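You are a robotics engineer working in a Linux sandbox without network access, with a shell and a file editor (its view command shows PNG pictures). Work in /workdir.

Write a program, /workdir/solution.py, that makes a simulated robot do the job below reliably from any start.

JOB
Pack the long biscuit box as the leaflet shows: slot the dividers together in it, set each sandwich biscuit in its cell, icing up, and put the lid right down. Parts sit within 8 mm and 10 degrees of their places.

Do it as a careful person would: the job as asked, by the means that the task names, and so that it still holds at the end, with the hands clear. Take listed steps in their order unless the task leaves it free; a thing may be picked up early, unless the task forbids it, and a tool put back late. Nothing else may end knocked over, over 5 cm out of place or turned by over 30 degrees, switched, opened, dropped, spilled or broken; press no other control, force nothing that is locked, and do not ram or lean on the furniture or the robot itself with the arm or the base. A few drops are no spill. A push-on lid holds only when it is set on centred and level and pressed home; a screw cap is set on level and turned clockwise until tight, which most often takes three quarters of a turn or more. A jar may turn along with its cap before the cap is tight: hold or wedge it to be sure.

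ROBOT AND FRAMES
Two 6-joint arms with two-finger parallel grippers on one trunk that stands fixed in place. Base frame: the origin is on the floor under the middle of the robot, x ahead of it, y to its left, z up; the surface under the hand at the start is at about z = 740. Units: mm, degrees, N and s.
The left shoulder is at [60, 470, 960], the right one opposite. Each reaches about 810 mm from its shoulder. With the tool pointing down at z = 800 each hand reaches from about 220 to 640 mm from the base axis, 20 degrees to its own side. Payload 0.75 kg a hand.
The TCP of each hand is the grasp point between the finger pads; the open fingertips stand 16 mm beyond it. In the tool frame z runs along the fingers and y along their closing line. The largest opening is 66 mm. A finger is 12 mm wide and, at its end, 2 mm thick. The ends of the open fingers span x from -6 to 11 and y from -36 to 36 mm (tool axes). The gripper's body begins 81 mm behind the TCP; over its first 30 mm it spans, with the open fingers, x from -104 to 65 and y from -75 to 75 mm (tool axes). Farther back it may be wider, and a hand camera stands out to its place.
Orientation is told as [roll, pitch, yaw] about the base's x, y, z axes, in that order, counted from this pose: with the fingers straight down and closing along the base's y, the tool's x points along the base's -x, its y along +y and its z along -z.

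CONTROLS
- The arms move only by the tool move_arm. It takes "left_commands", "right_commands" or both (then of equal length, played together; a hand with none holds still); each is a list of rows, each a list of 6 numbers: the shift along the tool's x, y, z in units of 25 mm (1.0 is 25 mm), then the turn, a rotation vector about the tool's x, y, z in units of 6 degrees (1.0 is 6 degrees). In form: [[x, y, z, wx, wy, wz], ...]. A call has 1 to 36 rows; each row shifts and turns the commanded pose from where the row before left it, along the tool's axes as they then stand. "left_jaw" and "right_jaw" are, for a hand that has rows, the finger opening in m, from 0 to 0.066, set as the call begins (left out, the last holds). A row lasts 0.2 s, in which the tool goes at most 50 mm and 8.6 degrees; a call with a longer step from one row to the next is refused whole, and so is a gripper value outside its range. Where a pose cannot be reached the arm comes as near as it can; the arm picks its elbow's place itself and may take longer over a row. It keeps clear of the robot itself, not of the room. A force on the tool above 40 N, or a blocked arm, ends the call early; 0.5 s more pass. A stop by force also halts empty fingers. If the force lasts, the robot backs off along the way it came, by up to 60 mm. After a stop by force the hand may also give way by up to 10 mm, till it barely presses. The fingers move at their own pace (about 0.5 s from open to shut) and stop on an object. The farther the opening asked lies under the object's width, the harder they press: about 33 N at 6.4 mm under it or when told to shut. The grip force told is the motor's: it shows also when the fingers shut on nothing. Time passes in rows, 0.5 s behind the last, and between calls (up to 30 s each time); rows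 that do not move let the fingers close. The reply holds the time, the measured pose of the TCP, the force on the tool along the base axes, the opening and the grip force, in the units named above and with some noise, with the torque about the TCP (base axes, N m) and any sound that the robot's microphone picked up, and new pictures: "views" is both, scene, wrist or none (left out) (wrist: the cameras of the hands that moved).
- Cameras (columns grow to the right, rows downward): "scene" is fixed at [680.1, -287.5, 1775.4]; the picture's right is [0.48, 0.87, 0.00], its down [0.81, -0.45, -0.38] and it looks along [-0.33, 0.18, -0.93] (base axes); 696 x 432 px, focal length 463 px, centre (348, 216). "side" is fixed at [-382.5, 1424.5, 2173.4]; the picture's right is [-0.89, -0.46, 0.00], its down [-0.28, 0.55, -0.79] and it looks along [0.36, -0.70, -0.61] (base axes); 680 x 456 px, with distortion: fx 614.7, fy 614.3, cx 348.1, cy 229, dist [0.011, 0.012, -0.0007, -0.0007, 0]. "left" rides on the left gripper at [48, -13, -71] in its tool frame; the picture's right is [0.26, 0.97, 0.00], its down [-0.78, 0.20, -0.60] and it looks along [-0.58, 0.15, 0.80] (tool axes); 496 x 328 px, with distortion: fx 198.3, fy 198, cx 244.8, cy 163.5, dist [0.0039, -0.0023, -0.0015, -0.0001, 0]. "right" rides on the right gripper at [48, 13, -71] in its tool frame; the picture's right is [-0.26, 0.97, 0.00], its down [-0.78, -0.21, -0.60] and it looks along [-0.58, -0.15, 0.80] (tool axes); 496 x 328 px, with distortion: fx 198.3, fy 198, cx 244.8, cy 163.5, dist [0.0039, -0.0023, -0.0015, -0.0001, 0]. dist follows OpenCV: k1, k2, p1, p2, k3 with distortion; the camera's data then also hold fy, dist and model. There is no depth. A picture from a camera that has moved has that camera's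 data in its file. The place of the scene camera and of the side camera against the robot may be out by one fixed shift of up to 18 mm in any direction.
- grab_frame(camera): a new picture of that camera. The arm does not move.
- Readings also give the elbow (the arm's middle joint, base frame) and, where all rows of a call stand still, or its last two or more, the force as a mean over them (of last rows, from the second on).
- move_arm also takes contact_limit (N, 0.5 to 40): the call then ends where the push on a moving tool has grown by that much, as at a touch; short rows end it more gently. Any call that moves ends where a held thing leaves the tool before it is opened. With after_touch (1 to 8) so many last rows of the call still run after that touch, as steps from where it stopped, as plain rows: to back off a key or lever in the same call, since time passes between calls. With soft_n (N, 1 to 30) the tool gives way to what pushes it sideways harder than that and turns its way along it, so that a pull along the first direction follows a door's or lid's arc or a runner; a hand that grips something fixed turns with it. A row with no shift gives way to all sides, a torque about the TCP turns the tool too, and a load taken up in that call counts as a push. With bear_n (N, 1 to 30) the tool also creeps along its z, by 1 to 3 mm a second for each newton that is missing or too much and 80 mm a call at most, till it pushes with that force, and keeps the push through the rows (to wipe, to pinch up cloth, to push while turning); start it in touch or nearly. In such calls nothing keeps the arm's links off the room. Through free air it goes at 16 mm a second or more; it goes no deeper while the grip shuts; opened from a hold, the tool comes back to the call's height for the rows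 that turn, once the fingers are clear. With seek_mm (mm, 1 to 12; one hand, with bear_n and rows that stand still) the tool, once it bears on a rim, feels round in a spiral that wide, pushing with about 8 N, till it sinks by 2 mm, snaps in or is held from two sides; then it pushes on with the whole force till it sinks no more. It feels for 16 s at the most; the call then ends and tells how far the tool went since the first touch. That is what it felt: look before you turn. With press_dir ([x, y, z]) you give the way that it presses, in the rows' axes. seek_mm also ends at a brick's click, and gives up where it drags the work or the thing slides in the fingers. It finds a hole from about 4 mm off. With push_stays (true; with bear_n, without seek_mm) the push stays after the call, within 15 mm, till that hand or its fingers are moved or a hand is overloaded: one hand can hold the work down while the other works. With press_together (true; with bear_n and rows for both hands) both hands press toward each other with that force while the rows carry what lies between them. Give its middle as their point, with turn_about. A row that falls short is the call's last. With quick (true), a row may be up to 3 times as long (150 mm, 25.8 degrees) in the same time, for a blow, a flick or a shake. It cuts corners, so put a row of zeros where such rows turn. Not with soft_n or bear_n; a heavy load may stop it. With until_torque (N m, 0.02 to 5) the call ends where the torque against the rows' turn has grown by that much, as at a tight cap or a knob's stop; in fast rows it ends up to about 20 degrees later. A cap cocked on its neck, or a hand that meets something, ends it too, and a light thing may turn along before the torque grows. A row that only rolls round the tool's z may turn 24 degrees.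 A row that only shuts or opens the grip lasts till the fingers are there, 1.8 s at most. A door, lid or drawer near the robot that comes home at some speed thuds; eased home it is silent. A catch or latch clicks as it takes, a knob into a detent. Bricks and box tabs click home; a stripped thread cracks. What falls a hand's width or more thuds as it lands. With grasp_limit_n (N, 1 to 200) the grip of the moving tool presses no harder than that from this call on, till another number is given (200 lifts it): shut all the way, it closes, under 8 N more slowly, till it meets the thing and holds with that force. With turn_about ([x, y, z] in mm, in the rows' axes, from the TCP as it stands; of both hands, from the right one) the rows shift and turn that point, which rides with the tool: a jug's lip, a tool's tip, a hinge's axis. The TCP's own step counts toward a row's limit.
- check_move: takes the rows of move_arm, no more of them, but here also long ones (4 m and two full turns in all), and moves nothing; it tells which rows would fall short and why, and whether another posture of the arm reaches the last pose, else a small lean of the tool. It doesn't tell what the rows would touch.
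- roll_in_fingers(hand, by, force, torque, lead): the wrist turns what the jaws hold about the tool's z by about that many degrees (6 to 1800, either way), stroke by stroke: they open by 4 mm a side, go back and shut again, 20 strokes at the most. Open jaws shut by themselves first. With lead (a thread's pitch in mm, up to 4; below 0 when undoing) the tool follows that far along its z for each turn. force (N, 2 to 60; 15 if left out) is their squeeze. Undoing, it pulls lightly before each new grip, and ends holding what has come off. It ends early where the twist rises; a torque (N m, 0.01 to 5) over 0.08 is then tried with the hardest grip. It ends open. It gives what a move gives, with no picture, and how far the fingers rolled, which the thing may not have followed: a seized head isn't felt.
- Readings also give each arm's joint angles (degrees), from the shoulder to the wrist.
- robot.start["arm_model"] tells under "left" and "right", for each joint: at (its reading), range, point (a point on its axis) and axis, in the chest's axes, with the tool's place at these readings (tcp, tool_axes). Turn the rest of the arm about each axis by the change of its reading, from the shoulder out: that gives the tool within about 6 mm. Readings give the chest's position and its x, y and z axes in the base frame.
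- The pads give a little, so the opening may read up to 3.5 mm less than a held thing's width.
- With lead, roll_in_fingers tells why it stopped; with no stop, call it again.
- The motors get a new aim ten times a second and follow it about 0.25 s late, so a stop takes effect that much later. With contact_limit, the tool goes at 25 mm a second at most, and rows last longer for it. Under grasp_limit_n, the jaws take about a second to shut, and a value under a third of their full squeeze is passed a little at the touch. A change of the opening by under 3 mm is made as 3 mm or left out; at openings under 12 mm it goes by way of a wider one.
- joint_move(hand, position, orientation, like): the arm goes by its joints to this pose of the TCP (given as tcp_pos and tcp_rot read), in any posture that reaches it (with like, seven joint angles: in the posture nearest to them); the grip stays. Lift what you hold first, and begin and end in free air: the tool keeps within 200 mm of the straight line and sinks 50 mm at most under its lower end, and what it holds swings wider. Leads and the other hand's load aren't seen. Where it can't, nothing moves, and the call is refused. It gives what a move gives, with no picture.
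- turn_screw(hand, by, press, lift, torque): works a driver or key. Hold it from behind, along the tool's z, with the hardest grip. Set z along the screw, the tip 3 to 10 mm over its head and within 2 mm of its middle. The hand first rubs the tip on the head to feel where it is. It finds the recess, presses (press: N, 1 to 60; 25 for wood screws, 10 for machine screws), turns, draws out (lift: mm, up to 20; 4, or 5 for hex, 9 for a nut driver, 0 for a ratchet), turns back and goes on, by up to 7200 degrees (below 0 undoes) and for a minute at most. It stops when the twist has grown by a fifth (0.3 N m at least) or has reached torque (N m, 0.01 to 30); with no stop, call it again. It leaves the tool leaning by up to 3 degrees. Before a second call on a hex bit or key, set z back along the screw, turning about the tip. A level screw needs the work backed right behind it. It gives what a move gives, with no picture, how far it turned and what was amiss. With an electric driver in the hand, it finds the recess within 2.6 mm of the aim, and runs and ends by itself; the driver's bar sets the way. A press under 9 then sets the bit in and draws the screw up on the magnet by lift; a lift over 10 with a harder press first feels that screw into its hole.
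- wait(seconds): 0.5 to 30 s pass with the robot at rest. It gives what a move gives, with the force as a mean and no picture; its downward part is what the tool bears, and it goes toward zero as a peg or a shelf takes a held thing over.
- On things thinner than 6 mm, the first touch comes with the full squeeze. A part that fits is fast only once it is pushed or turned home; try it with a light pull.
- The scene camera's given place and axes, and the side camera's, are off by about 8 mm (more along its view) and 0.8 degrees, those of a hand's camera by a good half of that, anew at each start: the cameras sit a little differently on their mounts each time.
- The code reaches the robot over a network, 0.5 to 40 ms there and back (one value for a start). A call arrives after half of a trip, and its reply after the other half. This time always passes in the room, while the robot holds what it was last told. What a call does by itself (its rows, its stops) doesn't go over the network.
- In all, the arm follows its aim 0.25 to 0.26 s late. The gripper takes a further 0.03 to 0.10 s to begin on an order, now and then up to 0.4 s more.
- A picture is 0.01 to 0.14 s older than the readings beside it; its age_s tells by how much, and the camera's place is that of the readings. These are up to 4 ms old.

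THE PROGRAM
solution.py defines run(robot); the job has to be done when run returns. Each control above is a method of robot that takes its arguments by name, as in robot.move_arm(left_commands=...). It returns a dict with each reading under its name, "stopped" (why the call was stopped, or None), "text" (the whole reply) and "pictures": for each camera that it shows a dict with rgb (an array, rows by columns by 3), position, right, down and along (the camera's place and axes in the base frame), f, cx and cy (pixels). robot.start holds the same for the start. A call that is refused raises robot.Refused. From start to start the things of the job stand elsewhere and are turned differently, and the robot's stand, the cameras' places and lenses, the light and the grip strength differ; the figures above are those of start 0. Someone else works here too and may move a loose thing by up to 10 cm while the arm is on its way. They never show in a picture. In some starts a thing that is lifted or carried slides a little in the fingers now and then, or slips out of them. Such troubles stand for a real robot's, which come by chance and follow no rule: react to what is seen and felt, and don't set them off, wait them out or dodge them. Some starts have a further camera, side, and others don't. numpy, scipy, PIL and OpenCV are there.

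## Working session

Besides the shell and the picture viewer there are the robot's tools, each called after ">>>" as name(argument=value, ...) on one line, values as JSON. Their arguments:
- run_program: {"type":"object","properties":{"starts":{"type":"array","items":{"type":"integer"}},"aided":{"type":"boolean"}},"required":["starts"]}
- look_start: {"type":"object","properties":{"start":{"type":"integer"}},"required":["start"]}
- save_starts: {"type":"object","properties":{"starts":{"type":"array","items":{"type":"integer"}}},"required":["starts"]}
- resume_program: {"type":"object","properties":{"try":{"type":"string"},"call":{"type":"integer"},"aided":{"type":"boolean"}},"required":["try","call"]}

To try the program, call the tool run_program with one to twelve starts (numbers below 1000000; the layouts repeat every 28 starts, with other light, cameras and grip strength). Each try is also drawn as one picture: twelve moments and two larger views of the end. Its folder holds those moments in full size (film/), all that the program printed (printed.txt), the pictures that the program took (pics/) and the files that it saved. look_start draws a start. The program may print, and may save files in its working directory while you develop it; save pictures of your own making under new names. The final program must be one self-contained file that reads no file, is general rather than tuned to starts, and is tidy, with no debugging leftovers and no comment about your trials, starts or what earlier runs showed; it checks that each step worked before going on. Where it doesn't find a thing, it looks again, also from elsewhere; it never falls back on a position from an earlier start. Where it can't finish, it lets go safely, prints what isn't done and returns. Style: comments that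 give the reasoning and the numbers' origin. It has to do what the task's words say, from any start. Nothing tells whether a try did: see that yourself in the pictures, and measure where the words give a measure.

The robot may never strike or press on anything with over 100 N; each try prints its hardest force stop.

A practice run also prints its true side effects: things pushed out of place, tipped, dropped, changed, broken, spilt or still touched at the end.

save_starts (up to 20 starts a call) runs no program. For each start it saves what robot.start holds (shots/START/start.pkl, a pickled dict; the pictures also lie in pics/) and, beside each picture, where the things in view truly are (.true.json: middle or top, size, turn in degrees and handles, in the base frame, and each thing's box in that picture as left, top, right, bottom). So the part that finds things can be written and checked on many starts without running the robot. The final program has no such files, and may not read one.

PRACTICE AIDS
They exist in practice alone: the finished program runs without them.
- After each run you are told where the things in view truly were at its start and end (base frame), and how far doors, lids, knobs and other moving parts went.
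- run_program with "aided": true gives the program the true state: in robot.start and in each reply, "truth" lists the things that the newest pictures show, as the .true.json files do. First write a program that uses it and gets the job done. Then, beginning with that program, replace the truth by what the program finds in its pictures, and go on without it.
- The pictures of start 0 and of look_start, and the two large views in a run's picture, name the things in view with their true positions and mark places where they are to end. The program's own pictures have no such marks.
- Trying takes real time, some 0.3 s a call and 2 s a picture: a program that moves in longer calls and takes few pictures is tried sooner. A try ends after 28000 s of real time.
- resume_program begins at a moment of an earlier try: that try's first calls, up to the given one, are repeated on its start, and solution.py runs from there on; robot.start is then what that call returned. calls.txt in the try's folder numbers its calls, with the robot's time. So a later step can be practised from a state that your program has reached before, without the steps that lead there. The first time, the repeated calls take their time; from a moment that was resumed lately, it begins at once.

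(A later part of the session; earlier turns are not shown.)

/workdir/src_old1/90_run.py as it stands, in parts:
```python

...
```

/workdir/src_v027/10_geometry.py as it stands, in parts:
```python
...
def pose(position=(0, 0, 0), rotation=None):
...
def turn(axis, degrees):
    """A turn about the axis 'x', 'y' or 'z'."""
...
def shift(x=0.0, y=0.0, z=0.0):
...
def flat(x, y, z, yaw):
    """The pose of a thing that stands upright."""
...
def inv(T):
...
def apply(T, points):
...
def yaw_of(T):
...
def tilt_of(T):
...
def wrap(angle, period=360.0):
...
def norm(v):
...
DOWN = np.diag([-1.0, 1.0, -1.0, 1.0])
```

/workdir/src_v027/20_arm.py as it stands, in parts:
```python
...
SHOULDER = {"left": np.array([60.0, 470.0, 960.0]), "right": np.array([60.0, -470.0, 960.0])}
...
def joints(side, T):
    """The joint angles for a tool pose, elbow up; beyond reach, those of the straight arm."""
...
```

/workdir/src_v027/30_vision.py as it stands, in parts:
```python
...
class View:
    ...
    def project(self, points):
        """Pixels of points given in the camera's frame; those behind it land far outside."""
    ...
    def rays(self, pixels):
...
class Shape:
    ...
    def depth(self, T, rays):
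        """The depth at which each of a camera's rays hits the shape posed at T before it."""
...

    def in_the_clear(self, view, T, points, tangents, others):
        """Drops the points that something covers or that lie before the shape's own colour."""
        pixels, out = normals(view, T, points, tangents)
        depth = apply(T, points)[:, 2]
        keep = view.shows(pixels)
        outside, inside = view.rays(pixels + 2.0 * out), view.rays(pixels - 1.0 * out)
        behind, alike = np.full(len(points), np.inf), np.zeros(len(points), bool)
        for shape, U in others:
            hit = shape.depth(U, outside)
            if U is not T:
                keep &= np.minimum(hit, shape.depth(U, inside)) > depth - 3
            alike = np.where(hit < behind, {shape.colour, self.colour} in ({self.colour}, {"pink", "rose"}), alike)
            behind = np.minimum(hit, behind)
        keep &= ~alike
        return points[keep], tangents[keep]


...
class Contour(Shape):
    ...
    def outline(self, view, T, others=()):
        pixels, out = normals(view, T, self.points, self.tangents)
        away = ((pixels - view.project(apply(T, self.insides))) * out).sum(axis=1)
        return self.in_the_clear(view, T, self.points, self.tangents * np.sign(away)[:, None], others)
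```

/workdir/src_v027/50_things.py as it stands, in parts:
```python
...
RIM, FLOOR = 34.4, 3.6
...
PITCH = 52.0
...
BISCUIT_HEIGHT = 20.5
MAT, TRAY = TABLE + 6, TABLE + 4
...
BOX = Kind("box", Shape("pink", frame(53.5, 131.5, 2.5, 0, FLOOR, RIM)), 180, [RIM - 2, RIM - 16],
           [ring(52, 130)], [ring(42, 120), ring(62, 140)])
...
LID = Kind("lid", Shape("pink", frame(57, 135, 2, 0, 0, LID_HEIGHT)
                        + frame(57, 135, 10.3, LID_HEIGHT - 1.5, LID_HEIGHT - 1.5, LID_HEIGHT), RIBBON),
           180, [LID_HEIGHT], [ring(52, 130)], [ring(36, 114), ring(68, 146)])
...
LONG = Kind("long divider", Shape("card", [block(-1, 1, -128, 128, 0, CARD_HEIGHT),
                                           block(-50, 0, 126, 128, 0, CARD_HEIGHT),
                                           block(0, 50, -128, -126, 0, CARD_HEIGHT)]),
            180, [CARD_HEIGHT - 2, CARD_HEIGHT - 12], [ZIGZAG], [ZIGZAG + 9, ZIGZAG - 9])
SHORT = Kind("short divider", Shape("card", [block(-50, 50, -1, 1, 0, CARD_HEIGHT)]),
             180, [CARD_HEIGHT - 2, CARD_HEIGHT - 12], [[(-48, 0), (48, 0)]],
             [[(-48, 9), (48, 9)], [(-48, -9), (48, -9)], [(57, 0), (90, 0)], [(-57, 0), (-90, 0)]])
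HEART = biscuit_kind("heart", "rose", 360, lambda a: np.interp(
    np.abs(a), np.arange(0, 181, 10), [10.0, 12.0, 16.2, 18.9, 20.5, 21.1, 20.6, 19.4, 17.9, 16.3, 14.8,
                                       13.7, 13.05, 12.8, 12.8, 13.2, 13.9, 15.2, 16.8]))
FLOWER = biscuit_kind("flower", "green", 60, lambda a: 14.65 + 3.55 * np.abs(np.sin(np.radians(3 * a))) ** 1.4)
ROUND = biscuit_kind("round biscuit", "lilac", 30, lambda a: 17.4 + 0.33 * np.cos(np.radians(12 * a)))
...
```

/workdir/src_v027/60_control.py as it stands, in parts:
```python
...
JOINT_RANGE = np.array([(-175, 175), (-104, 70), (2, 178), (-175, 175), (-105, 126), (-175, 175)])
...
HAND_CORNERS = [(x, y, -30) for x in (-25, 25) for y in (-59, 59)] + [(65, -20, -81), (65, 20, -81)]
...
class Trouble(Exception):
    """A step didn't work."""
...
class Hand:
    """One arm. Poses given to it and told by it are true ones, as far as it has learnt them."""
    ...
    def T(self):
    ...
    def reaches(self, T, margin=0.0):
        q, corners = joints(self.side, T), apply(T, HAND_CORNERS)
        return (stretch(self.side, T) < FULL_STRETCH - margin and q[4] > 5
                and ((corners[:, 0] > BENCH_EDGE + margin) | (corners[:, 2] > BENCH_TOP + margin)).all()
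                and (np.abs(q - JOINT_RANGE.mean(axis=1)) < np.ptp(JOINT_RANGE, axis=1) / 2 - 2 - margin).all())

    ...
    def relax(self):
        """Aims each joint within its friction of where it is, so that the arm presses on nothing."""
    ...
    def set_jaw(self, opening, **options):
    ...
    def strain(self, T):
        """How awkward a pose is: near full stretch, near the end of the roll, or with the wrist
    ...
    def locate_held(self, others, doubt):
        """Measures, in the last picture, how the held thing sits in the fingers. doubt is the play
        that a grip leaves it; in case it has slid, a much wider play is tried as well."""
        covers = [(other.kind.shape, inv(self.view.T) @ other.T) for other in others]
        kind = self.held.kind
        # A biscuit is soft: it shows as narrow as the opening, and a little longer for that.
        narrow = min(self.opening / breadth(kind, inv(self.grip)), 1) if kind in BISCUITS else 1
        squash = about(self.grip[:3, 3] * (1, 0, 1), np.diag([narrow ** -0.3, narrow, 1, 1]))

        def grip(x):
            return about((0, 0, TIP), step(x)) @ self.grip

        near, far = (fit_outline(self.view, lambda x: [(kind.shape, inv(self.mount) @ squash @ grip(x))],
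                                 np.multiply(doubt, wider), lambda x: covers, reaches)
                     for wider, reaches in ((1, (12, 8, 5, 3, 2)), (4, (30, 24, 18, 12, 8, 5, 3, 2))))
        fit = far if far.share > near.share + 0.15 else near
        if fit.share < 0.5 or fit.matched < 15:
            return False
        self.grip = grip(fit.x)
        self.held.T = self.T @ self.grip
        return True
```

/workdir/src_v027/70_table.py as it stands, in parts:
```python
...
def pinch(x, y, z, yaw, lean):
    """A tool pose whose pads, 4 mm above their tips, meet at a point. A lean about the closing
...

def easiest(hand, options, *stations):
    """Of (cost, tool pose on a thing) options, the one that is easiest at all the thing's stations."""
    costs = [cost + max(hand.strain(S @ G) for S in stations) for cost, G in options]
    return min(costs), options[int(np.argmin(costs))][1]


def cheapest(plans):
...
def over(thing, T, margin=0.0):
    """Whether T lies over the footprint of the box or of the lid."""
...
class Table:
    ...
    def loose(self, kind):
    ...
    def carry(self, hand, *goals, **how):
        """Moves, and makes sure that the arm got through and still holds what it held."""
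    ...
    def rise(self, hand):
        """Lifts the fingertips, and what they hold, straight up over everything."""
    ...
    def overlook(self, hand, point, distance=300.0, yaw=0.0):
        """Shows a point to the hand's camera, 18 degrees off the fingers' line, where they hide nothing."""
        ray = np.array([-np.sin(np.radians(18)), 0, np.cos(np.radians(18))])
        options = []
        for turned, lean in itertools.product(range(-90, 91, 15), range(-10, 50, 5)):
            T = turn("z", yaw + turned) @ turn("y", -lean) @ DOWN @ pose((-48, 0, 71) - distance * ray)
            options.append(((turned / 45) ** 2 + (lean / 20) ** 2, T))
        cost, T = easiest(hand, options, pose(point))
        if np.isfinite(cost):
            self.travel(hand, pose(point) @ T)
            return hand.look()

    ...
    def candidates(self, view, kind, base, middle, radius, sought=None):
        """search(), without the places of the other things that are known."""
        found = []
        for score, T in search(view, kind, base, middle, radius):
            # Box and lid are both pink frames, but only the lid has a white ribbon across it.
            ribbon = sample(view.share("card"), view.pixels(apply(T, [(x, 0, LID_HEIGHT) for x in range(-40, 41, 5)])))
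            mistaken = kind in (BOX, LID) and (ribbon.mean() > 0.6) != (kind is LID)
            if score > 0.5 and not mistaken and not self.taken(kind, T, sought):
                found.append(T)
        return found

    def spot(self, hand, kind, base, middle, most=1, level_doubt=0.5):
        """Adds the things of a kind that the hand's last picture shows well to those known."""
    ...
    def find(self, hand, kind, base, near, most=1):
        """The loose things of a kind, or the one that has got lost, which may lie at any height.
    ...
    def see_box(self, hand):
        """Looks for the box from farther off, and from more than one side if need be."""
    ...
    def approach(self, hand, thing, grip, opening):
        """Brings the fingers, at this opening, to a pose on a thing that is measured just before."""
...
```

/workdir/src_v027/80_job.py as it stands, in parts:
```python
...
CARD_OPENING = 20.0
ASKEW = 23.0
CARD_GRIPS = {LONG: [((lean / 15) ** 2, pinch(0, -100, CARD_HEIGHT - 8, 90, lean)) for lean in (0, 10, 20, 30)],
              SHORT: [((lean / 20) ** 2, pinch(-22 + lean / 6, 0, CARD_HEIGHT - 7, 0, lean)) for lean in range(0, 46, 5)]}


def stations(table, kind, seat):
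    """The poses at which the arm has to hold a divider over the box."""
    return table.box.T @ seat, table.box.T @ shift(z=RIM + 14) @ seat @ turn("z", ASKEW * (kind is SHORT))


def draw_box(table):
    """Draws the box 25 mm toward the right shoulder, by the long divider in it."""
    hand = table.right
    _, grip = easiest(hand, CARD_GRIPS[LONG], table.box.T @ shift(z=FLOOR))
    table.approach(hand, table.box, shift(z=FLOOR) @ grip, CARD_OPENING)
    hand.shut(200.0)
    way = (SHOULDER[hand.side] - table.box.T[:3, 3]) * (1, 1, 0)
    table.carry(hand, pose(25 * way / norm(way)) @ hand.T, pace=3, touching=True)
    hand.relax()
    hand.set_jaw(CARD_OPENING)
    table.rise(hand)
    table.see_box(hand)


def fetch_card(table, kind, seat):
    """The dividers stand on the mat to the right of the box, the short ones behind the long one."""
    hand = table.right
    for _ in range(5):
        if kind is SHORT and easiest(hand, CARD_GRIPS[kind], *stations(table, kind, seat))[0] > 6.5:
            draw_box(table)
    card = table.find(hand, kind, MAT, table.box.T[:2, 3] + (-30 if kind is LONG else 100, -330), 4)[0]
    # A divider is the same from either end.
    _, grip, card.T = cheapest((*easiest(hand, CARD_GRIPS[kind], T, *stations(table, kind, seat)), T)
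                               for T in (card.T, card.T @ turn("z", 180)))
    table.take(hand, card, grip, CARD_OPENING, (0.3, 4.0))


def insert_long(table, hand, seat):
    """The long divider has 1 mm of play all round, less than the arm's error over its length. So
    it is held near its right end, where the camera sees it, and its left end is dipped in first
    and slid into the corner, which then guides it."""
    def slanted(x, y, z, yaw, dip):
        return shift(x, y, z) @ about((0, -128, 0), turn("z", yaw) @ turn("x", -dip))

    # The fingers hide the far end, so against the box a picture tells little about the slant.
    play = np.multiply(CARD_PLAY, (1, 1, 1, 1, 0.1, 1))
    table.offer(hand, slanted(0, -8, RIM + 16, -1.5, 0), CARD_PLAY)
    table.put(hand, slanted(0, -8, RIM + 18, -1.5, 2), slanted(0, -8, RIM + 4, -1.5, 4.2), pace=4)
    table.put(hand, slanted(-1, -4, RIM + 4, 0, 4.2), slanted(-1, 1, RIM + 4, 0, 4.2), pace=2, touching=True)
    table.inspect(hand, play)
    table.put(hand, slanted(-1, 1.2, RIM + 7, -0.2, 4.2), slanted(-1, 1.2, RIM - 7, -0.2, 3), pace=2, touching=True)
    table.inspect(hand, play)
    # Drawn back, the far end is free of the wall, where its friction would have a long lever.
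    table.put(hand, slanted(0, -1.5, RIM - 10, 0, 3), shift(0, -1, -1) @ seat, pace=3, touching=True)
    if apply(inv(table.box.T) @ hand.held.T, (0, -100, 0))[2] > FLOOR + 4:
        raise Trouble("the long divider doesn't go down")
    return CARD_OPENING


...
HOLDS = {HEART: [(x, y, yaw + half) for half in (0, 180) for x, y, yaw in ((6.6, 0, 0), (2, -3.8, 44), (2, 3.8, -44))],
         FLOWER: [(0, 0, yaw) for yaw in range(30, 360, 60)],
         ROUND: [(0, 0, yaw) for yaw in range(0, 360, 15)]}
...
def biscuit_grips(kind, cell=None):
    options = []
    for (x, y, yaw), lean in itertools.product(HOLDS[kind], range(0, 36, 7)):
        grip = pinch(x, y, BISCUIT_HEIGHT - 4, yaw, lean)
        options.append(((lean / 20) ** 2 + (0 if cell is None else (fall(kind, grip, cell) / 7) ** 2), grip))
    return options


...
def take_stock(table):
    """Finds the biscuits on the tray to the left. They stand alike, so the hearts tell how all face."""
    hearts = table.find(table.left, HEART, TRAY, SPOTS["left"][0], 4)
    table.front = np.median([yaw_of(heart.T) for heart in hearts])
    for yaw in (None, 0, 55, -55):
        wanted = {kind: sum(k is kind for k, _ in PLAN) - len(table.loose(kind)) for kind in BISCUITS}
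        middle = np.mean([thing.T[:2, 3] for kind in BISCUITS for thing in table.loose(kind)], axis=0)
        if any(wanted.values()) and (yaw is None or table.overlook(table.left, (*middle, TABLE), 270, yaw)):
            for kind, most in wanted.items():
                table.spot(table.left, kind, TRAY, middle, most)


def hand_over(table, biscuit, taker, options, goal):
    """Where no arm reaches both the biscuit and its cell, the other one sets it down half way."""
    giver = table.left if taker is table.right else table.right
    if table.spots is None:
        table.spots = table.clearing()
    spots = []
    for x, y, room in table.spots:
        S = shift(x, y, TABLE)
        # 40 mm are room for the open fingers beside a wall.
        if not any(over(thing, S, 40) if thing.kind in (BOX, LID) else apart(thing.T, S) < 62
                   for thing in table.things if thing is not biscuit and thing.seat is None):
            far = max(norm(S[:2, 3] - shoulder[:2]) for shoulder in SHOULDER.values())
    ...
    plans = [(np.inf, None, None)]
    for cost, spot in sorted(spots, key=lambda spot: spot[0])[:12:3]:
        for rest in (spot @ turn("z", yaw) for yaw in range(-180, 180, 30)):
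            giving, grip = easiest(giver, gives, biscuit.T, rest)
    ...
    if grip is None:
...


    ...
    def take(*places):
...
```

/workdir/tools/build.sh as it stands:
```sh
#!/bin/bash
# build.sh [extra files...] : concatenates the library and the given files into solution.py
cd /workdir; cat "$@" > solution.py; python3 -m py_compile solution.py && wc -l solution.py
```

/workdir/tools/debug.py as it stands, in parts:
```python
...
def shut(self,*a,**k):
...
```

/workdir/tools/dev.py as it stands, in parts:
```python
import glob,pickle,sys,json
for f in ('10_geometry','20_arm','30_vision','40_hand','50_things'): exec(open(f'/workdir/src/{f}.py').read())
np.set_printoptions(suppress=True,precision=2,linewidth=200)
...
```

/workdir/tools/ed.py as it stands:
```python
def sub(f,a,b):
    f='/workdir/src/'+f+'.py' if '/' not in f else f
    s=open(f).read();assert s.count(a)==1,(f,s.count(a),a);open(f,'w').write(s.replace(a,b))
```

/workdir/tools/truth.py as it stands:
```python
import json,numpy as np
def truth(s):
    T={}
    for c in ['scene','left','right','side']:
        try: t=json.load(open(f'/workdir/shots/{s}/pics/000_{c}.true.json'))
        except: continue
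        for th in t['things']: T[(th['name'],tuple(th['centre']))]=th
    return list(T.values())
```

```bash
cd /workdir && cat runs/027_start28/printed.txt | cut -c1-200; ls runs/027_start28/pics | head -5; ls runs/027_start28/pics | wc -l; tail -n 3 runs/027_start45/calls.txt | cut -c1-200; du -sh runs; df -h . | tail -n 1
cat > /tmp/e.py <<'E'
exec(open('/workdir/tools/ed.py').read())
sub('60_control','''        q, corners = joints(self.side, T), apply(T, HAND_CORNERS)
''','''        """Whether the arm can take a pose, with a margin in mm or, at most of the joints, in degrees."""
        q, corners = joints(self.side, T), apply(T, HAND_CORNERS)
        spare = 2 + margin * np.array([1, 0.2, 1, 1, 1, 1])
''')
sub('60_control','np.ptp(JOINT_RANGE, axis=1) / 2 - 2 - margin).all())','np.ptp(JOINT_RANGE, axis=1) / 2 - spare).all())')
sub('70_table','''            mistaken = kind in (BOX, LID) and (ribbon.mean() > 0.6) != (kind is LID)
''','''            mistaken = kind in (BOX, LID) and (ribbon.mean() > 0.6) != (kind is LID)
            if kind is SHORT and over(self.box, T, 10):
                # In the box, only what stands across its middle part isn't a piece of the long divider.
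                place = inv(self.box.T) @ T
                mistaken = abs(wrap(yaw_of(place), 180)) > 45 or abs(place[1, 3]) > 2 * PITCH
''')
sub('80_job','''                table.spot(table.left, kind, TRAY, middle, most)
''','''                table.spot(table.left, kind, TRAY, middle, most)
    # From afar, the flutes of a round biscuit are too fine to tell its turn.
    for biscuit in table.loose(ROUND):
        biscuit.T = flat(*biscuit.T[:3, 3], table.front)
''')
E
python3 /tmp/e.py; python3 tools/t27.py | grep -v '^   8\|^   15'; python3 tools/t28.py | grep '^\(1\|17\|9\|24\|21\|18\|4\) '
```

```text
Trouble: the flower isn't where it was.
The box is packed and its lid is down.
000_left.json
000_left.png
000_right.json
000_right.png
000_scene.json
212
514 957.6 s move_arm
515 958.3 s move_arm
516 962.2 s move_arm
1.3G	runs
/dev/vda        252G  2.8G   79G   4% /
4 [445. -66.] -6.0
   0 ['2.8/20/577', '2.0/20/567', '1.3/15/565', '0.9/15/555', '0.5/10/554', '0.2/5/552', '0.1/0/551']
14 [374.   8.] 6.0
   0 ['3.7/25/580', '2.8/25/570', '2.0/20/568', '1.4/15/566', '0.9/15/556', '0.5/10/555', '0.2/5/554']
17 [430.   6.] -3.0
   0 ['inf/0/658', 'inf/0/648', 'inf/0/638', '5.2/25/591', '3.9/25/581', '2.9/20/578', '2.0/20/568']
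18 [438. -24.] -1.0
   0 ['5.2/30/585', '4.0/25/582', '3.0/25/573', '2.2/20/570', '1.6/20/561', '1.0/15/559', '0.6/10/558']
1 [410. -16.] 19.0
   0 ['1.2/20/553', '0.8/15/555', '0.5/10/558', '0.3/10/548', '0.1/5/551', '0.1/5/541', '0.0/0/545']
9 [ 473. -119.] -9.0
   0 ['1.2/15/564', '0.8/15/554', '0.4/10/553', '0.2/5/552', '0.1/5/542', '0.0/0/542', '0.0/0/532']
1 [596.0, 2.0] gap 186 ['right direct inf (0,0) lift 6.5 (33,44)', 'left direct 6.2 (-33,40) lift 6.2 (-33,40)']
4 [585.0, -54.0] gap 140 ['right direct 4.1 (0,40) lift 3.9 (33,32)', 'left direct inf (0,0) lift inf (0,0)']
9 [645.0, -109.0] gap 172 ['right direct 4.3 (0,40) lift 4.3 (0,40)', 'left direct inf (0,0) lift inf (0,0)']
17 [614.0, 2.0] gap 184 ['right direct 8.4 (33,48) lift 8.0 (33,48)', 'left direct 9.0 (-33,44) lift 7.2 (-33,44)']
18 [572.0, -22.0] gap 134 ['right direct 4.6 (33,32) lift 4.4 (33,36)', 'left direct 6.2 (-33,40) lift 6.2 (-33,40)']
21 [612.0, -71.0] gap 172 ['right direct 4.0 (0,40) lift 4.0 (0,40)', 'left direct inf (0,0) lift inf (0,0)']
24 [602.0, -44.0] gap 174 ['right direct 5.0 (0,44) lift 4.7 (33,36)', 'left direct inf (0,0) lift inf (0,0)']
```

```bash
cd /workdir && cat > /tmp/e.py <<'E'
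exec(open('/workdir/tools/ed.py').read())
sub('80_job','''def draw_box(table):
    """Draws the box 25 mm toward the right shoulder, by the long divider in it."""
    hand = table.right
    _, grip = easiest(hand, CARD_GRIPS[LONG], table.box.T @ shift(z=FLOOR))
    table.approach(hand, table.box, shift(z=FLOOR) @ grip, CARD_OPENING)
    hand.shut(200.0)
    way = (SHOULDER[hand.side] - table.box.T[:3, 3]) * (1, 1, 0)
    table.carry(hand, pose(25 * way / norm(way)) @ hand.T, pace=3, touching=True)
    hand.relax()
    hand.set_jaw(CARD_OPENING)
    table.rise(hand)
    table.see_box(hand)
''','''def draw_box(table, seat):
    """Where a slot lies out of easy reach, draws the box just far enough toward the right shoulder,
    by the long divider in it."""
    hand = table.right
    way = (SHOULDER[hand.side] - table.box.T[:3, 3]) * (1, 1, 0)
    for draw in (pose(far * way / norm(way)) for far in (0, 15, 25, 35, 42)):
        if easiest(hand, CARD_GRIPS[SHORT], *(draw @ T for T in stations(table, SHORT, seat)))[0] < 5.5:
            break
    if draw[:3, 3].any():
        _, grip = easiest(hand, CARD_GRIPS[LONG], table.box.T @ shift(z=FLOOR))
        table.approach(hand, table.box, shift(z=FLOOR) @ grip, CARD_OPENING)
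        hand.shut(200.0)
        table.carry(hand, draw @ hand.T, pace=3, touching=True)
        hand.relax()
        hand.set_jaw(CARD_OPENING)
        table.rise(hand)
        table.see_box(hand)
''')
sub('80_job','''    for _ in range(5):
        if kind is SHORT and easiest(hand, CARD_GRIPS[kind], *stations(table, kind, seat))[0] > 6.5:
            draw_box(table)
''','''    if kind is SHORT:
        draw_box(table, seat)
''')
sub('80_job','''                               for T in (card.T, card.T @ turn("z", 180)))
''','''                               for T in (card.T, card.T @ turn("z", 180)))
    if not np.isfinite(cost):
        raise Trouble(f"no grip reaches both the {kind.name} and its place")
''')
sub('80_job','''    _, grip, card.T = cheapest((*easiest(hand, CARD_GRIPS[kind], T, *stations(table, kind, seat)), T)
                               for''','''    cost, grip, card.T = cheapest((*easiest(hand, CARD_GRIPS[kind], T, *stations(table, kind, seat)), T)
                                  for''')
E
python3 /tmp/e.py; tools/build.sh src/*.py tools/debug.py;  (python3 tools/mock.py 5 > /tmp/m1.txt 2>&1 & python3 tools/mock.py 18 > /tmp/m17.txt 2>&1; wait); tail -n 20 /tmp/m1.txt /tmp/m17.txt
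```

```text
1577 solution.py
==> /tmp/m1.txt <==
Trouble: the heart doesn't show in the fingers.
Trouble: the heart doesn't show in the fingers.
Trouble: the heart doesn't show in the fingers.
Trouble: there is no room on the table to hand a biscuit over.
Trouble: there is no room on the table to hand a biscuit over.
Trouble: there is no room on the table to hand a biscuit over.
Trouble: there is no room on the table to hand a biscuit over.
Trouble: there is no room on the table to hand a biscuit over.
Trouble: there is no room on the table to hand a biscuit over.
Not done. Still to be packed: round biscuit, flower, heart, lid.
mock 5: t=662 calls=389 pics=85 real=51 lo(-1,-2,-0) sh(0,78,-0) sh(1,27,-0) sh(0,-77,-0) sh(1,-25,-0) he- fl(26,52,-1) ro(26,1,-0) he(-25,52,0) fl- fl(-25,104,-0) he(28,-52,1) ro- fl(25,-104,0) he(25,104,0) li-

==> /tmp/m17.txt <==
Trouble: the right arm can't reach [ 503. -463.  810.].
Trouble: the right arm can't reach [ 503. -463.  810.].
Trouble: the right arm can't reach [ 503. -463.  810.].
Trouble: the right arm can't reach [ 503. -463.  810.].
Trouble: the right arm can't reach [ 503. -463.  810.].
Trouble: the right arm can't reach [ 503. -463.  810.].
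Not done. Still to be packed: short divider, short divider, short divider, short divider, heart, flower, round biscuit, heart, flower, flower, heart, round biscuit, flower, heart, lid.
mock 18: t=70 calls=43 pics=15 real=8 lo(1,-0,-0) sh- sh- sh- sh- he- fl- ro- he- fl- fl- he- ro- fl- he- li-
```

```bash
cd /workdir && grep -n -B5 TROUBLE runs/mock5/log.txt | cut -c1-140 | head -n 60
```

```text
431-   IN BOX heart [23.0 -52.1 54.4] yaw -1.14 tilt -0.35 6.37
432-      mv r by [ 2.31  0.2  -5.01] err [-0.49 -0.68 -0.3 ] str 469 sag [ 0.01 -1.03 -0.47  0.01 -0.08  0.03]
433-look 55 right t=412.5 open 36.0 [497.7 -212.8 796.4] yaw -1.40 tilt 0.77 -12.79
434-   fit 139 <genexpr> heart m9 s0.35 pic 55 [ 0.21  0.06  0.    0.04  0.04 -0.04]
435-   fit 140 <genexpr> heart m9 s0.31 pic 55 [-3.44  2.68 -6.28  3.65 -5.05  1.81]
436:TROUBLE the heart doesn't show in the fingers
437-      mv r by [-1.67  0.61 -1.56] err [0.75 0.66 0.51] str 469 sag [ 0.   -1.04 -0.43  0.02 -0.07  0.01]
438-look 56 right t=414.3 open 36.0 [496.8 -211.4 795.4] yaw -1.70 tilt 0.88 -12.43
439-   fit 141 <genexpr> heart m9 s0.33 pic 56 [ 0.17  0.06  0.15  0.1   0.54 -0.03]
440-   fit 142 <genexpr> heart m19 s0.28 pic 56 [-6.61 -1.6  -2.49 -1.12 22.31 -3.77]
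441:TROUBLE the heart doesn't show in the fingers
--
462-   IN BOX heart [18.0 -50.3 54.7] yaw -1.40 tilt -0.03 5.78
463-      mv r by [ 7.19 -1.7  -5.44] err [-1.15 -0.02 -1.73] str 471 sag [ 0.01 -1.06 -0.5  -0.   -0.13  0.  ]
464-look 60 right t=440.6 open 36.0 [496.5 -212.4 794.8] yaw -1.38 tilt 0.17 -12.16
465-   fit 149 <genexpr> heart m13 s0.45 pic 60 [ 0.3  -0.   -0.19 -0.12  0.4   0.4 ]
466-   fit 150 <genexpr> heart m18 s0.31 pic 60 [-7.43 -1.81 -3.27 -4.71 18.95 -6.59]
467:TROUBLE the heart doesn't show in the fingers
--
615-   fit 204 measure short divider m55 s0.98 pic 75 [ 0.52  0.31  0.27  0.34 -0.01  0.09]
616-   fit 205 measure short divider m47 s0.71 pic 75 [-4.32  3.76 -3.26 -1.67  0.77 -0.44]
617-   fit 206 measure short divider m55 s1.00 pic 75 [ 0.25  0.57  0.62  0.19  0.37 11.84]
618-   fit 207 measure short divider m49 s1.00 pic 75 [  0.22   0.28   0.23   0.35  -0.74 -11.44]
619-   MEASURED short divider [0.5 0.3 0.3] yaw 0.09 tilt 0.34 -0.02
620:TROUBLE there is no room on the table to hand a biscuit over
621-      mv r by [-144.28  104.95  122.51] err [0.45 0.2  1.64] str 546 sag [-0.01 -0.87 -0.5   0.03 -0.06  0.01]
622-look 76 right t=600.5 open 66.0 [302.5 0.6 915.5] yaw 0.00 tilt 0.30 -5.66
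623-      mv r by [  17.51 -440.64   25.79] err [-0.02  0.12 -0.61] str 329 sag [ 0.   -0.93 -0.49  0.01 -0.08  0.01]
624-      mv l by [  -0.83 -419.77  -29.38] err [-0.28 -0.05  0.32] str 546 sag [-0.   -1.12 -0.37  0.02 -0.11 -0.03]
625-look 77 left t=607.0 open 66.0 [299.2 -0.2 912.9] yaw 0.04 tilt 0.07 -5.09
626:TROUBLE there is no room on the table to hand a biscuit over
--
628-      mv r by [-20.16 439.88 -28.13] err [0.48 0.44 1.15] str 546 sag [ 0.01 -0.92 -0.43  0.01 -0.1  -0.01]
629-look 78 right t=613.5 open 66.0 [300.1 0.5 913.7] yaw -0.02 tilt 0.13 -5.05
630-      mv r by [  19.89 -440.55   27.58] err [-0.26  0.51 -0.7 ] str 329 sag [-0.01 -0.95 -0.45 -0.01 -0.09 -0.  ]
631-      mv l by [  -0.3  -420.05  -28.79] err [-0.95  0.88 -0.76] str 546 sag [-0.01 -1.09 -0.46  0.04 -0.1  -0.04]
632-look 79 left t=620.0 open 66.0 [299.2 0.3 911.9] yaw 0.05 tilt 0.16 -4.99
633:TROUBLE there is no room on the table to hand a biscuit over
--
635-      mv r by [-19.92 439.49 -28.03] err [ 0.34 -0.46 -0.53] str 546 sag [ 0.01 -0.96 -0.46 -0.02 -0.09  0.01]
636-look 80 right t=626.5 open 66.0 [299.9 0.3 912.7] yaw -0.12 tilt 0.04 -5.06
637-      mv r by [  20.09 -440.3    28.56] err [0.17 0.01 0.09] str 329 sag [ 0.02 -0.97 -0.45 -0.03 -0.09  0.01]
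638-      mv l by [  -0.   -420.3   -28.79] err [-0.12 -0.69 -0.58] str 546 sag [ 0.   -1.11 -0.44  0.03 -0.09 -0.03]
639-look 81 left t=633.0 open 66.0 [299.7 -0.6 912.0] yaw -0.06 tilt 0.06 -4.98
640:TROUBLE there is no room on the table to hand a biscuit over
--
642-      mv r by [-20.36 439.99 -28.83] err [-0.51  0.31  0.08] str 546 sag [-0.01 -0.96 -0.46 -0.02 -0.07  0.02]
643-look 82 right t=639.5 open 66.0 [299.4 0.5 913.0] yaw 0.08 tilt 0.03 -5.05
644-      mv r by [  20.58 -440.52   28.26] err [-0.2  -0.03 -0.78] str 329 sag [-0.01 -1.01 -0.46 -0.01 -0.09  0.03]
645-      mv l by [  -0.7  -420.49  -28.9 ] err [-0.88 -0.3   1.98] str 546 sag [ 0.01 -1.05 -0.43  0.01 -0.1  -0.02]
646-look 83 left t=646.0 open 66.0 [298.9 -0.2 913.6] yaw -0.17 tilt -0.04 -5.08
647:TROUBLE there is no room on the table to hand a biscuit over
--
649-      mv r by [-19.99 440.03 -27.96] err [ 0.45  0.04 -0.83] str 546 sag [ 0.   -1.06 -0.42 -0.01 -0.1   0.01]
650-look 84 right t=652.5 open 66.0 [299.4 0.5 911.7] yaw -0.02 tilt -0.06 -4.95
651-      mv r by [  20.62 -440.46   29.57] err [-0.02  0.3  -0.1 ] str 329 sag [-0.01 -1.07 -0.43 -0.02 -0.1   0.02]
652-      mv l by [  -0.53 -420.53  -29.57] err [-0.13 -0.51  0.8 ] str 546 sag [-0.03 -1.   -0.38  0.03 -0.12  0.04]
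653-look 85 left t=659.0 open 66.0 [299.5 -0.2 910.3] yaw 0.05 tilt 0.16 -4.88
654:TROUBLE there is no room on the table to hand a biscuit over
```

```bash
cd /workdir && cat > tools/t29.py <<'E'
exec(open('/workdir/tools/rep.py').read())
exec(open('/workdir/src/90_run.py').read())
def mk(side): H=Hand.__new__(Hand);H.side=side;return H
R,L=mk('right'),mk('left')
for s in range(28):
    o=[]
    for t in truth(s):
        if 'sandwich' not in t['name']: continue
        k={'h':HEART,'f':FLOWER,'r':ROUND}[t['name'][0]];T=flat(*t['centre'][:2],TRAY,t['yaw']+90)
        res=[]
        for top in (36,50):
            opts=[((lean/20)**2,pinch(x,y,BISCUIT_HEIGHT-4,yaw,lean)) for (x,y,yaw),lean in itertools.product(HOLDS[k],range(0,top,7))]
            res.append(easiest(L,opts,T,shift(z=45)@T))
        if res[0][0]>3: o.append('%s(%.0f,%.0f) %.1f | %.1f lean %.0f'%(k.name[0],T[0,3],T[1,3],res[0][0],res[1][0],tilt_of(res[1][1]@DOWN)))
    if o: print(s,o)
E
python3 tools/t29.py
```

```text
5 ['r(641,133) 3.2 | 3.2 lean 35', 'r(646,67) inf | 5.8 lean 42']
9 ['r(652,131) 3.6 | 3.6 lean 35']
11 ['r(617,57) 4.3 | 4.3 lean 35']
```

```bash
cd /workdir && cat > /tmp/e.py <<'E'
exec(open('/workdir/tools/ed.py').read())
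sub('70_table','''def easiest(hand, options, *stations):
    """Of (cost, tool pose on a thing) options, the one that is easiest at all the thing's stations."""
    costs = [cost + max(hand.strain(S @ G) for S in stations) for cost, G in options]
''','''def easiest(hand, options, *stations, lift=48.0):
    """Of (cost, tool pose on a thing) options, the one that is easiest at all the thing's stations
    and at the height lift over them."""
    costs = [cost + max(hand.strain(shift(z=z) @ S @ G) for S in stations for z in {0, lift}) for cost, G in options]
''')
sub('70_table','easiest(hand, options, pose(point))','easiest(hand, options, pose(point), lift=0)')
s=open('/workdir/src/80_job.py').read()
a=s.index('def stations(');b=s.index('def insert_long(')
s=s[:a]+'''def draw_box(table, draw):
    """Shifts the box, by the long divider in it."""
    hand = table.right
    _, grip = easiest(hand, CARD_GRIPS[LONG], table.box.T)
    table.approach(hand, table.box, shift(z=FLOOR) @ grip, CARD_OPENING)
    hand.shut(200.0)
    table.carry(hand, pose(draw) @ hand.T, pace=3, touching=True)
    hand.relax()
    hand.set_jaw(CARD_OPENING)
    table.rise(hand)
    table.see_box(hand)


def fetch_card(table, kind, seat):
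    """The dividers stand on the mat to the right of the box, the short ones behind the long one."""
    hand = table.right
    cards = table.find(hand, kind, MAT, table.box.T[:2, 3] + (-30 if kind is LONG else 100, -330), 4)

    def plan(draw=(0, 0, 0)):
        """The easiest grip, were the box shifted by draw. A divider is the same from either end."""
        goal = pose(draw) @ table.box.T @ seat
        return cheapest((*easiest(hand, CARD_GRIPS[kind], T, goal, goal @ turn("z", ASKEW * (kind is SHORT))), card, T)
                        for card in cards for T in (card.T, card.T @ turn("z", 180)))

    if kind is SHORT and plan()[0] > EASY:
        # The slot lies out of easy reach, so the box is drawn just far enough toward the shoulder.
        way = (SHOULDER[hand.side] - table.box.T[:3, 3]) * (1, 1, 0)
        draws = [far * way / norm(way) for far in (15, 25, 35, 42)]
        draw_box(table, next((draw for draw in draws if plan(draw)[0] < EASY - 0.5), draws[-1]))
    cost, grip, card, card.T = plan()
    if not np.isfinite(cost):
        raise Trouble(f"no grip reaches both the {kind.name} and its place")
    table.take(hand, card, grip, CARD_OPENING, (0.3, 4.0))


'''+s[b:]
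open('/workdir/src/80_job.py','w').write(s)
sub('80_job','''ASKEW = 23.0
''','''ASKEW = 23.0
EASY = 6.5
''')
sub('80_job','''    options = []
    for (x, y, yaw), lean in itertools.product(HOLDS[kind], range(0, 36, 7)):
''','''    """Leaning by over 35 degrees, the hand's camera would hit the box's rim at a cell."""
    options = []
    for (x, y, yaw), lean in itertools.product(HOLDS[kind], range(0, 50 if cell is None else 36, 7)):
''')
sub('80_job','''    for cost, spot in sorted(spots, key=lambda spot: spot[0])[:12:3]:
''','''    for tried, (cost, spot) in enumerate(sorted(spots, key=lambda spot: spot[0])[:45:3]):
        if tried >= 3 and np.isfinite(cheapest(plans)[0]):
            break
''')
E
python3 /tmp/e.py; tools/build.sh src/*.py tools/debug.py;  (python3 tools/mock.py 5 > /tmp/m1.txt 2>&1 & python3 tools/mock.py 18 > /tmp/m17.txt 2>&1; wait); tail -n 20 /tmp/m1.txt /tmp/m17.txt
```

```text
1579 solution.py
==> /tmp/m1.txt <==
Trouble: the heart doesn't show in the fingers.
Trouble: the heart doesn't show in the fingers.
Trouble: the heart doesn't show in the fingers.
The box is packed and its lid is down.
mock 5: t=796 calls=490 pics=100 real=57 lo(-1,-2,-0) sh(0,78,-0) sh(1,27,-0) sh(0,-77,-0) sh(1,-25,-0) he(-26,-103,-0) fl(26,52,-1) ro(26,1,-0) he(-24,52,-0) fl(-27,-52,0) fl(-26,101,-0) he(28,-52,1) ro(-25,1,0) fl(25,-104,0) he(25,104,0) li(-0,-0,-0)

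==> /tmp/m17.txt <==
Trouble: the short divider doesn't show in the fingers.
Trouble: the short divider doesn't show in the fingers.
Trouble: the short divider doesn't show in the fingers.
Trouble: the short divider doesn't show in the fingers.
Trouble: the short divider doesn't show in the fingers.
Trouble: the short divider doesn't show in the fingers.
Not done. Still to be packed: short divider, short divider, short divider, short divider, heart, flower, round biscuit, heart, flower, flower, heart, round biscuit, flower, heart, lid.
mock 18: t=162 calls=100 pics=29 real=13 lo(1,-0,-0) sh- sh- sh- sh- he- fl- ro- he- fl- fl- he- ro- fl- he- li-
```

```bash
cd /workdir && grep -n -B8 TROUBLE runs/mock18/log.txt | cut -c1-140 | head -n 40; python3 - <<'E'
import subprocess
E
n=$(grep -B3 -m1 TROUBLE runs/mock18/log.txt | grep -o 'fit [0-9]*' | head -1 | cut -d' ' -f2); python3 tools/show.py mock18 2 0.8 $n $((n+1)) && cp v/a.png v/b.png && python3 tools/show.py mock5 2 0.8 139 140 && python3 -c "
import cv2,numpy as np;cv2.imwrite('v/a.png',np.vstack([cv2.imread('v/a.png'),cv2.imread('v/b.png')]))" && echo ok
```

```text
103-      -> box [435.9 -22.4 740.0] yaw -0.06 tilt 0.00 0.00 off [ 0.52  0.48  0.31  1.17  2.77 -1.63]
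104-   IN BOX short divider [3.0 76.0 46.9] yaw 22.26 tilt -0.02 0.48
105-      mv r by [-3.04  1.75 -9.59] err [-0.41 -0.67 -1.56] str 546 sag [-0.01 -1.04 -0.37  0.03 -0.09 -0.02]
106-      mv r by [ 0.41  0.67 -7.44] err [0.02 0.54 1.66] str 546 sag [-0.01 -1.04 -0.37  0.03 -0.09 -0.02]
107-      mv r by [-1.02  4.59 -3.66] err [0.07 0.11 0.06] str 584 sag [-0.01 -1.04 -0.37  0.03 -0.09 -0.02]
108-look 18 right t=91.0 open 1.0 [422.9 56.9 783.3] yaw 0.02 tilt 0.12 -30.23
109-   fit 33 <genexpr> short divider m13 s1.00 pic 18 [-0.03 -0.01 -0.05 -0.01 -0.04  0.  ]
110-   fit 34 <genexpr> short divider m13 s1.00 pic 18 [-0.08 -0.01 -0.06 -0.05 -0.16 -0.  ]
111:TROUBLE the short divider doesn't show in the fingers
--
118-      -> box [435.6 -22.7 740.0] yaw -0.04 tilt 0.00 0.00 off [ 0.52  0.46  0.31  1.22  2.86 -1.64]
119-   IN BOX short divider [-0.5 76.7 46.6] yaw 22.92 tilt -0.07 0.43
120-      mv r by [ 0.36  1.22 -9.26] err [-0.47 -0.31 -1.22] str 546 sag [-0.04 -1.07 -0.44  0.03 -0.06  0.  ]
121-      mv r by [ 0.47  0.31 -7.78] err [-0.32  0.4  -0.39] str 546 sag [-0.04 -1.07 -0.44  0.03 -0.06  0.  ]
122-      mv r by [-0.69  4.74 -1.61] err [-0.37  0.21  1.03] str 584 sag [-0.04 -1.07 -0.44  0.03 -0.06  0.  ]
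123-look 20 right t=101.5 open 1.0 [423.3 56.5 784.7] yaw -0.05 tilt 0.19 -30.22
124-   fit 38 <genexpr> short divider m12 s1.00 pic 20 [ 0.06 -0.   -0.01 -0.   -0.01 -0.  ]
125-   fit 39 <genexpr> short divider m12 s1.00 pic 20 [ 0.11  0.01  0.05  0.09  0.27 -0.  ]
126:TROUBLE the short divider doesn't show in the fingers
--
133-      -> box [435.4 -23.0 740.0] yaw -0.07 tilt 0.00 0.00 off [ 0.52  0.46  0.32  1.28  2.91 -1.64]
134-   IN BOX short divider [-0.7 77.6 48.1] yaw 22.79 tilt 0.09 0.28
135-      mv r by [  0.64   0.36 -10.76] err [ 0.33  0.18 -0.04] str 546 sag [-0.02 -1.05 -0.44  0.03 -0.01 -0.05]
136-      mv r by [-0.33 -0.18 -8.96] err [-0.03 -0.68 -0.95] str 545 sag [-0.02 -1.05 -0.44  0.03 -0.01 -0.05]
137-      mv r by [-0.97  5.83 -1.05] err [0.77 0.64 2.39] str 583 sag [-0.02 -1.05 -0.44  0.03 -0.01 -0.05]
138-look 22 right t=112.0 open 1.0 [424.3 56.5 785.8] yaw -0.21 tilt 0.36 -30.41
139-   fit 43 <genexpr> short divider m14 s1.00 pic 22 [-0.03 -0.   -0.01 -0.01 -0.05  0.  ]
140-   fit 44 <genexpr> short divider m14 s1.00 pic 22 [-0.07 -0.   -0.02 -0.08 -0.19 -0.  ]
141:TROUBLE the short divider doesn't show in the fingers
--
148-      -> box [435.6 -22.1 740.0] yaw -0.09 tilt 0.00 0.00 off [ 0.52  0.47  0.31  1.23  2.77 -1.6 ]
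149-   IN BOX short divider [-0.4 76.9 49.6] yaw 22.89 tilt 0.20 0.09
150-      mv r by [  0.41   1.13 -12.22] err [-0.22  0.45  0.18] str 547 sag [-0.03 -1.01 -0.4   0.02 -0.06 -0.04]
151-      mv r by [ 0.22 -0.45 -9.18] err [-0.65 -0.68 -3.5 ] str 547 sag [-0.03 -1.01 -0.4   0.02 -0.06 -0.04]
152-      mv r by [-0.35  5.83  1.5 ] err [ 0.26 -1.19 -1.56] str 585 sag [-0.03 -1.01 -0.4   0.02 -0.06 -0.04]
153-look 24 right t=122.9 open 1.0 [423.5 56.1 782.4] yaw -0.15 tilt -0.03 -30.01
154-   fit 48 <genexpr> short divider m12 s1.00 pic 24 [-0.06  0.    0.01  0.   -0.03  0.01]
155-   fit 49 <genexpr> short divider m12 s1.00 pic 24 [ 0.02 -0.01 -0.12  0.03 -0.2   0.05]
156:TROUBLE the short divider doesn't show in the fingers
--
ok
```

View /workdir/v/a.png

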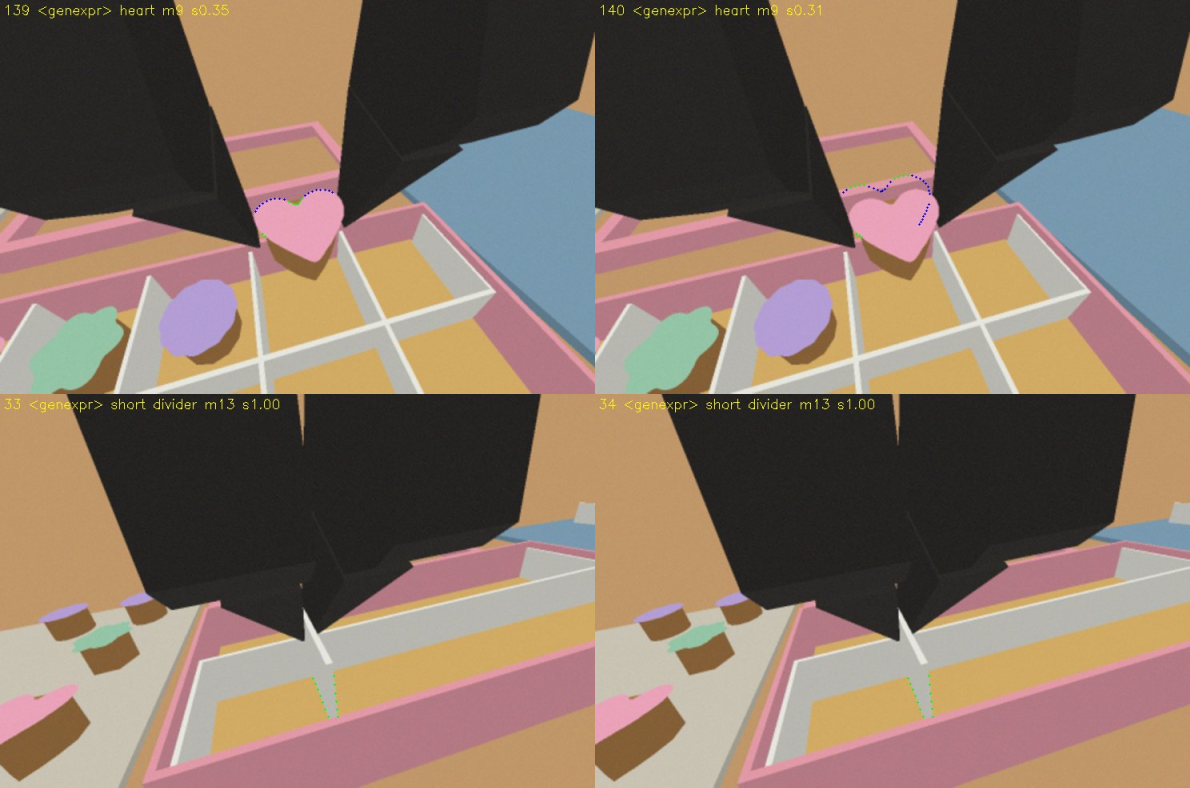

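```bash
cd /workdir && cat > /tmp/e.py <<'E'
exec(open('/workdir/tools/ed.py').read())
sub('30_vision','''    def in_the_clear(self, view, T, points, tangents, others):
        """Drops the points that something covers or that lie before the shape's own colour."""
''','''    def in_the_clear(self, view, T, points, tangents, others, backed=False):
        """Drops the points that something covers and, unless they are backed by another colour,
        those that lie before the shape's own."""
''')
sub('30_vision','''        keep &= ~alike
''','''        keep &= backed | ~alike
''')
sub('30_vision','''        away = ((pixels - view.project(apply(T, self.insides))) * out).sum(axis=1)
        return self.in_the_clear(view, T, self.points, self.tangents * np.sign(away)[:, None], others)
''','''        sign = np.sign(((pixels - view.project(apply(T, self.insides))) * out).sum(axis=1))[:, None]
        # On the near side, the icing's edge lies before the biscuit's own baked flank.
        backed = np.isfinite(self.depth(T, view.rays(pixels + 6 * sign * out)))
        return self.in_the_clear(view, T, self.points, self.tangents * sign, others, backed)
''')
sub('60_control','''        if fit.share < 0.5 or fit.matched < 15:
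''','''        if fit.share < 0.5 or fit.matched < 9:
''')
sub('60_control','''        fit = far if far.share > near.share + 0.15 else near
''','''        fit = far if far.share > near.share + 0.15 and far.matched > near.matched + 3 else near
''')
E
python3 /tmp/e.py; tools/build.sh src/*.py tools/debug.py;  (python3 tools/mock.py 5 > /tmp/m1.txt 2>&1 & python3 tools/mock.py 18 > /tmp/m17.txt 2>&1; wait); tail -n 20 /tmp/m1.txt /tmp/m17.txt
```

```text
1582 solution.py
==> /tmp/m1.txt <==
MOCK release flower from 16.3
The box is packed and its lid is down.
mock 5: t=778 calls=472 pics=93 real=55 lo(-1,-2,-0) sh(0,78,-0) sh(1,27,-0) sh(0,-77,-0) sh(1,-25,-0) he(-26,-104,-0) fl(28,55,0) ro(27,2,-0) he(-26,53,-1) fl(-25,-51,0) fl(-26,103,-0) he(23,-51,-1) ro(-25,-0,0) fl(26,-100,1) he(25,104,0) li(-2,0,-1)

==> /tmp/m17.txt <==
MOCK release heart from 17.8
MOCK release flower from 14.7
The box is packed and its lid is down.
mock 18: t=639 calls=407 pics=89 real=52 lo(1,-0,-0) sh(-1,77,0) sh(1,-81,0) sh(-1,-29,0) sh(-1,24,0) he(-26,-107,1) fl(26,-101,1) ro(27,-2,0) he(32,-56,0) fl(-26,-57,1) fl(-27,104,-0) he(25,103,-0) ro(-27,-3,-0) fl(27,50,-0) he(-27,51,-1) li(1,-3,0)
```

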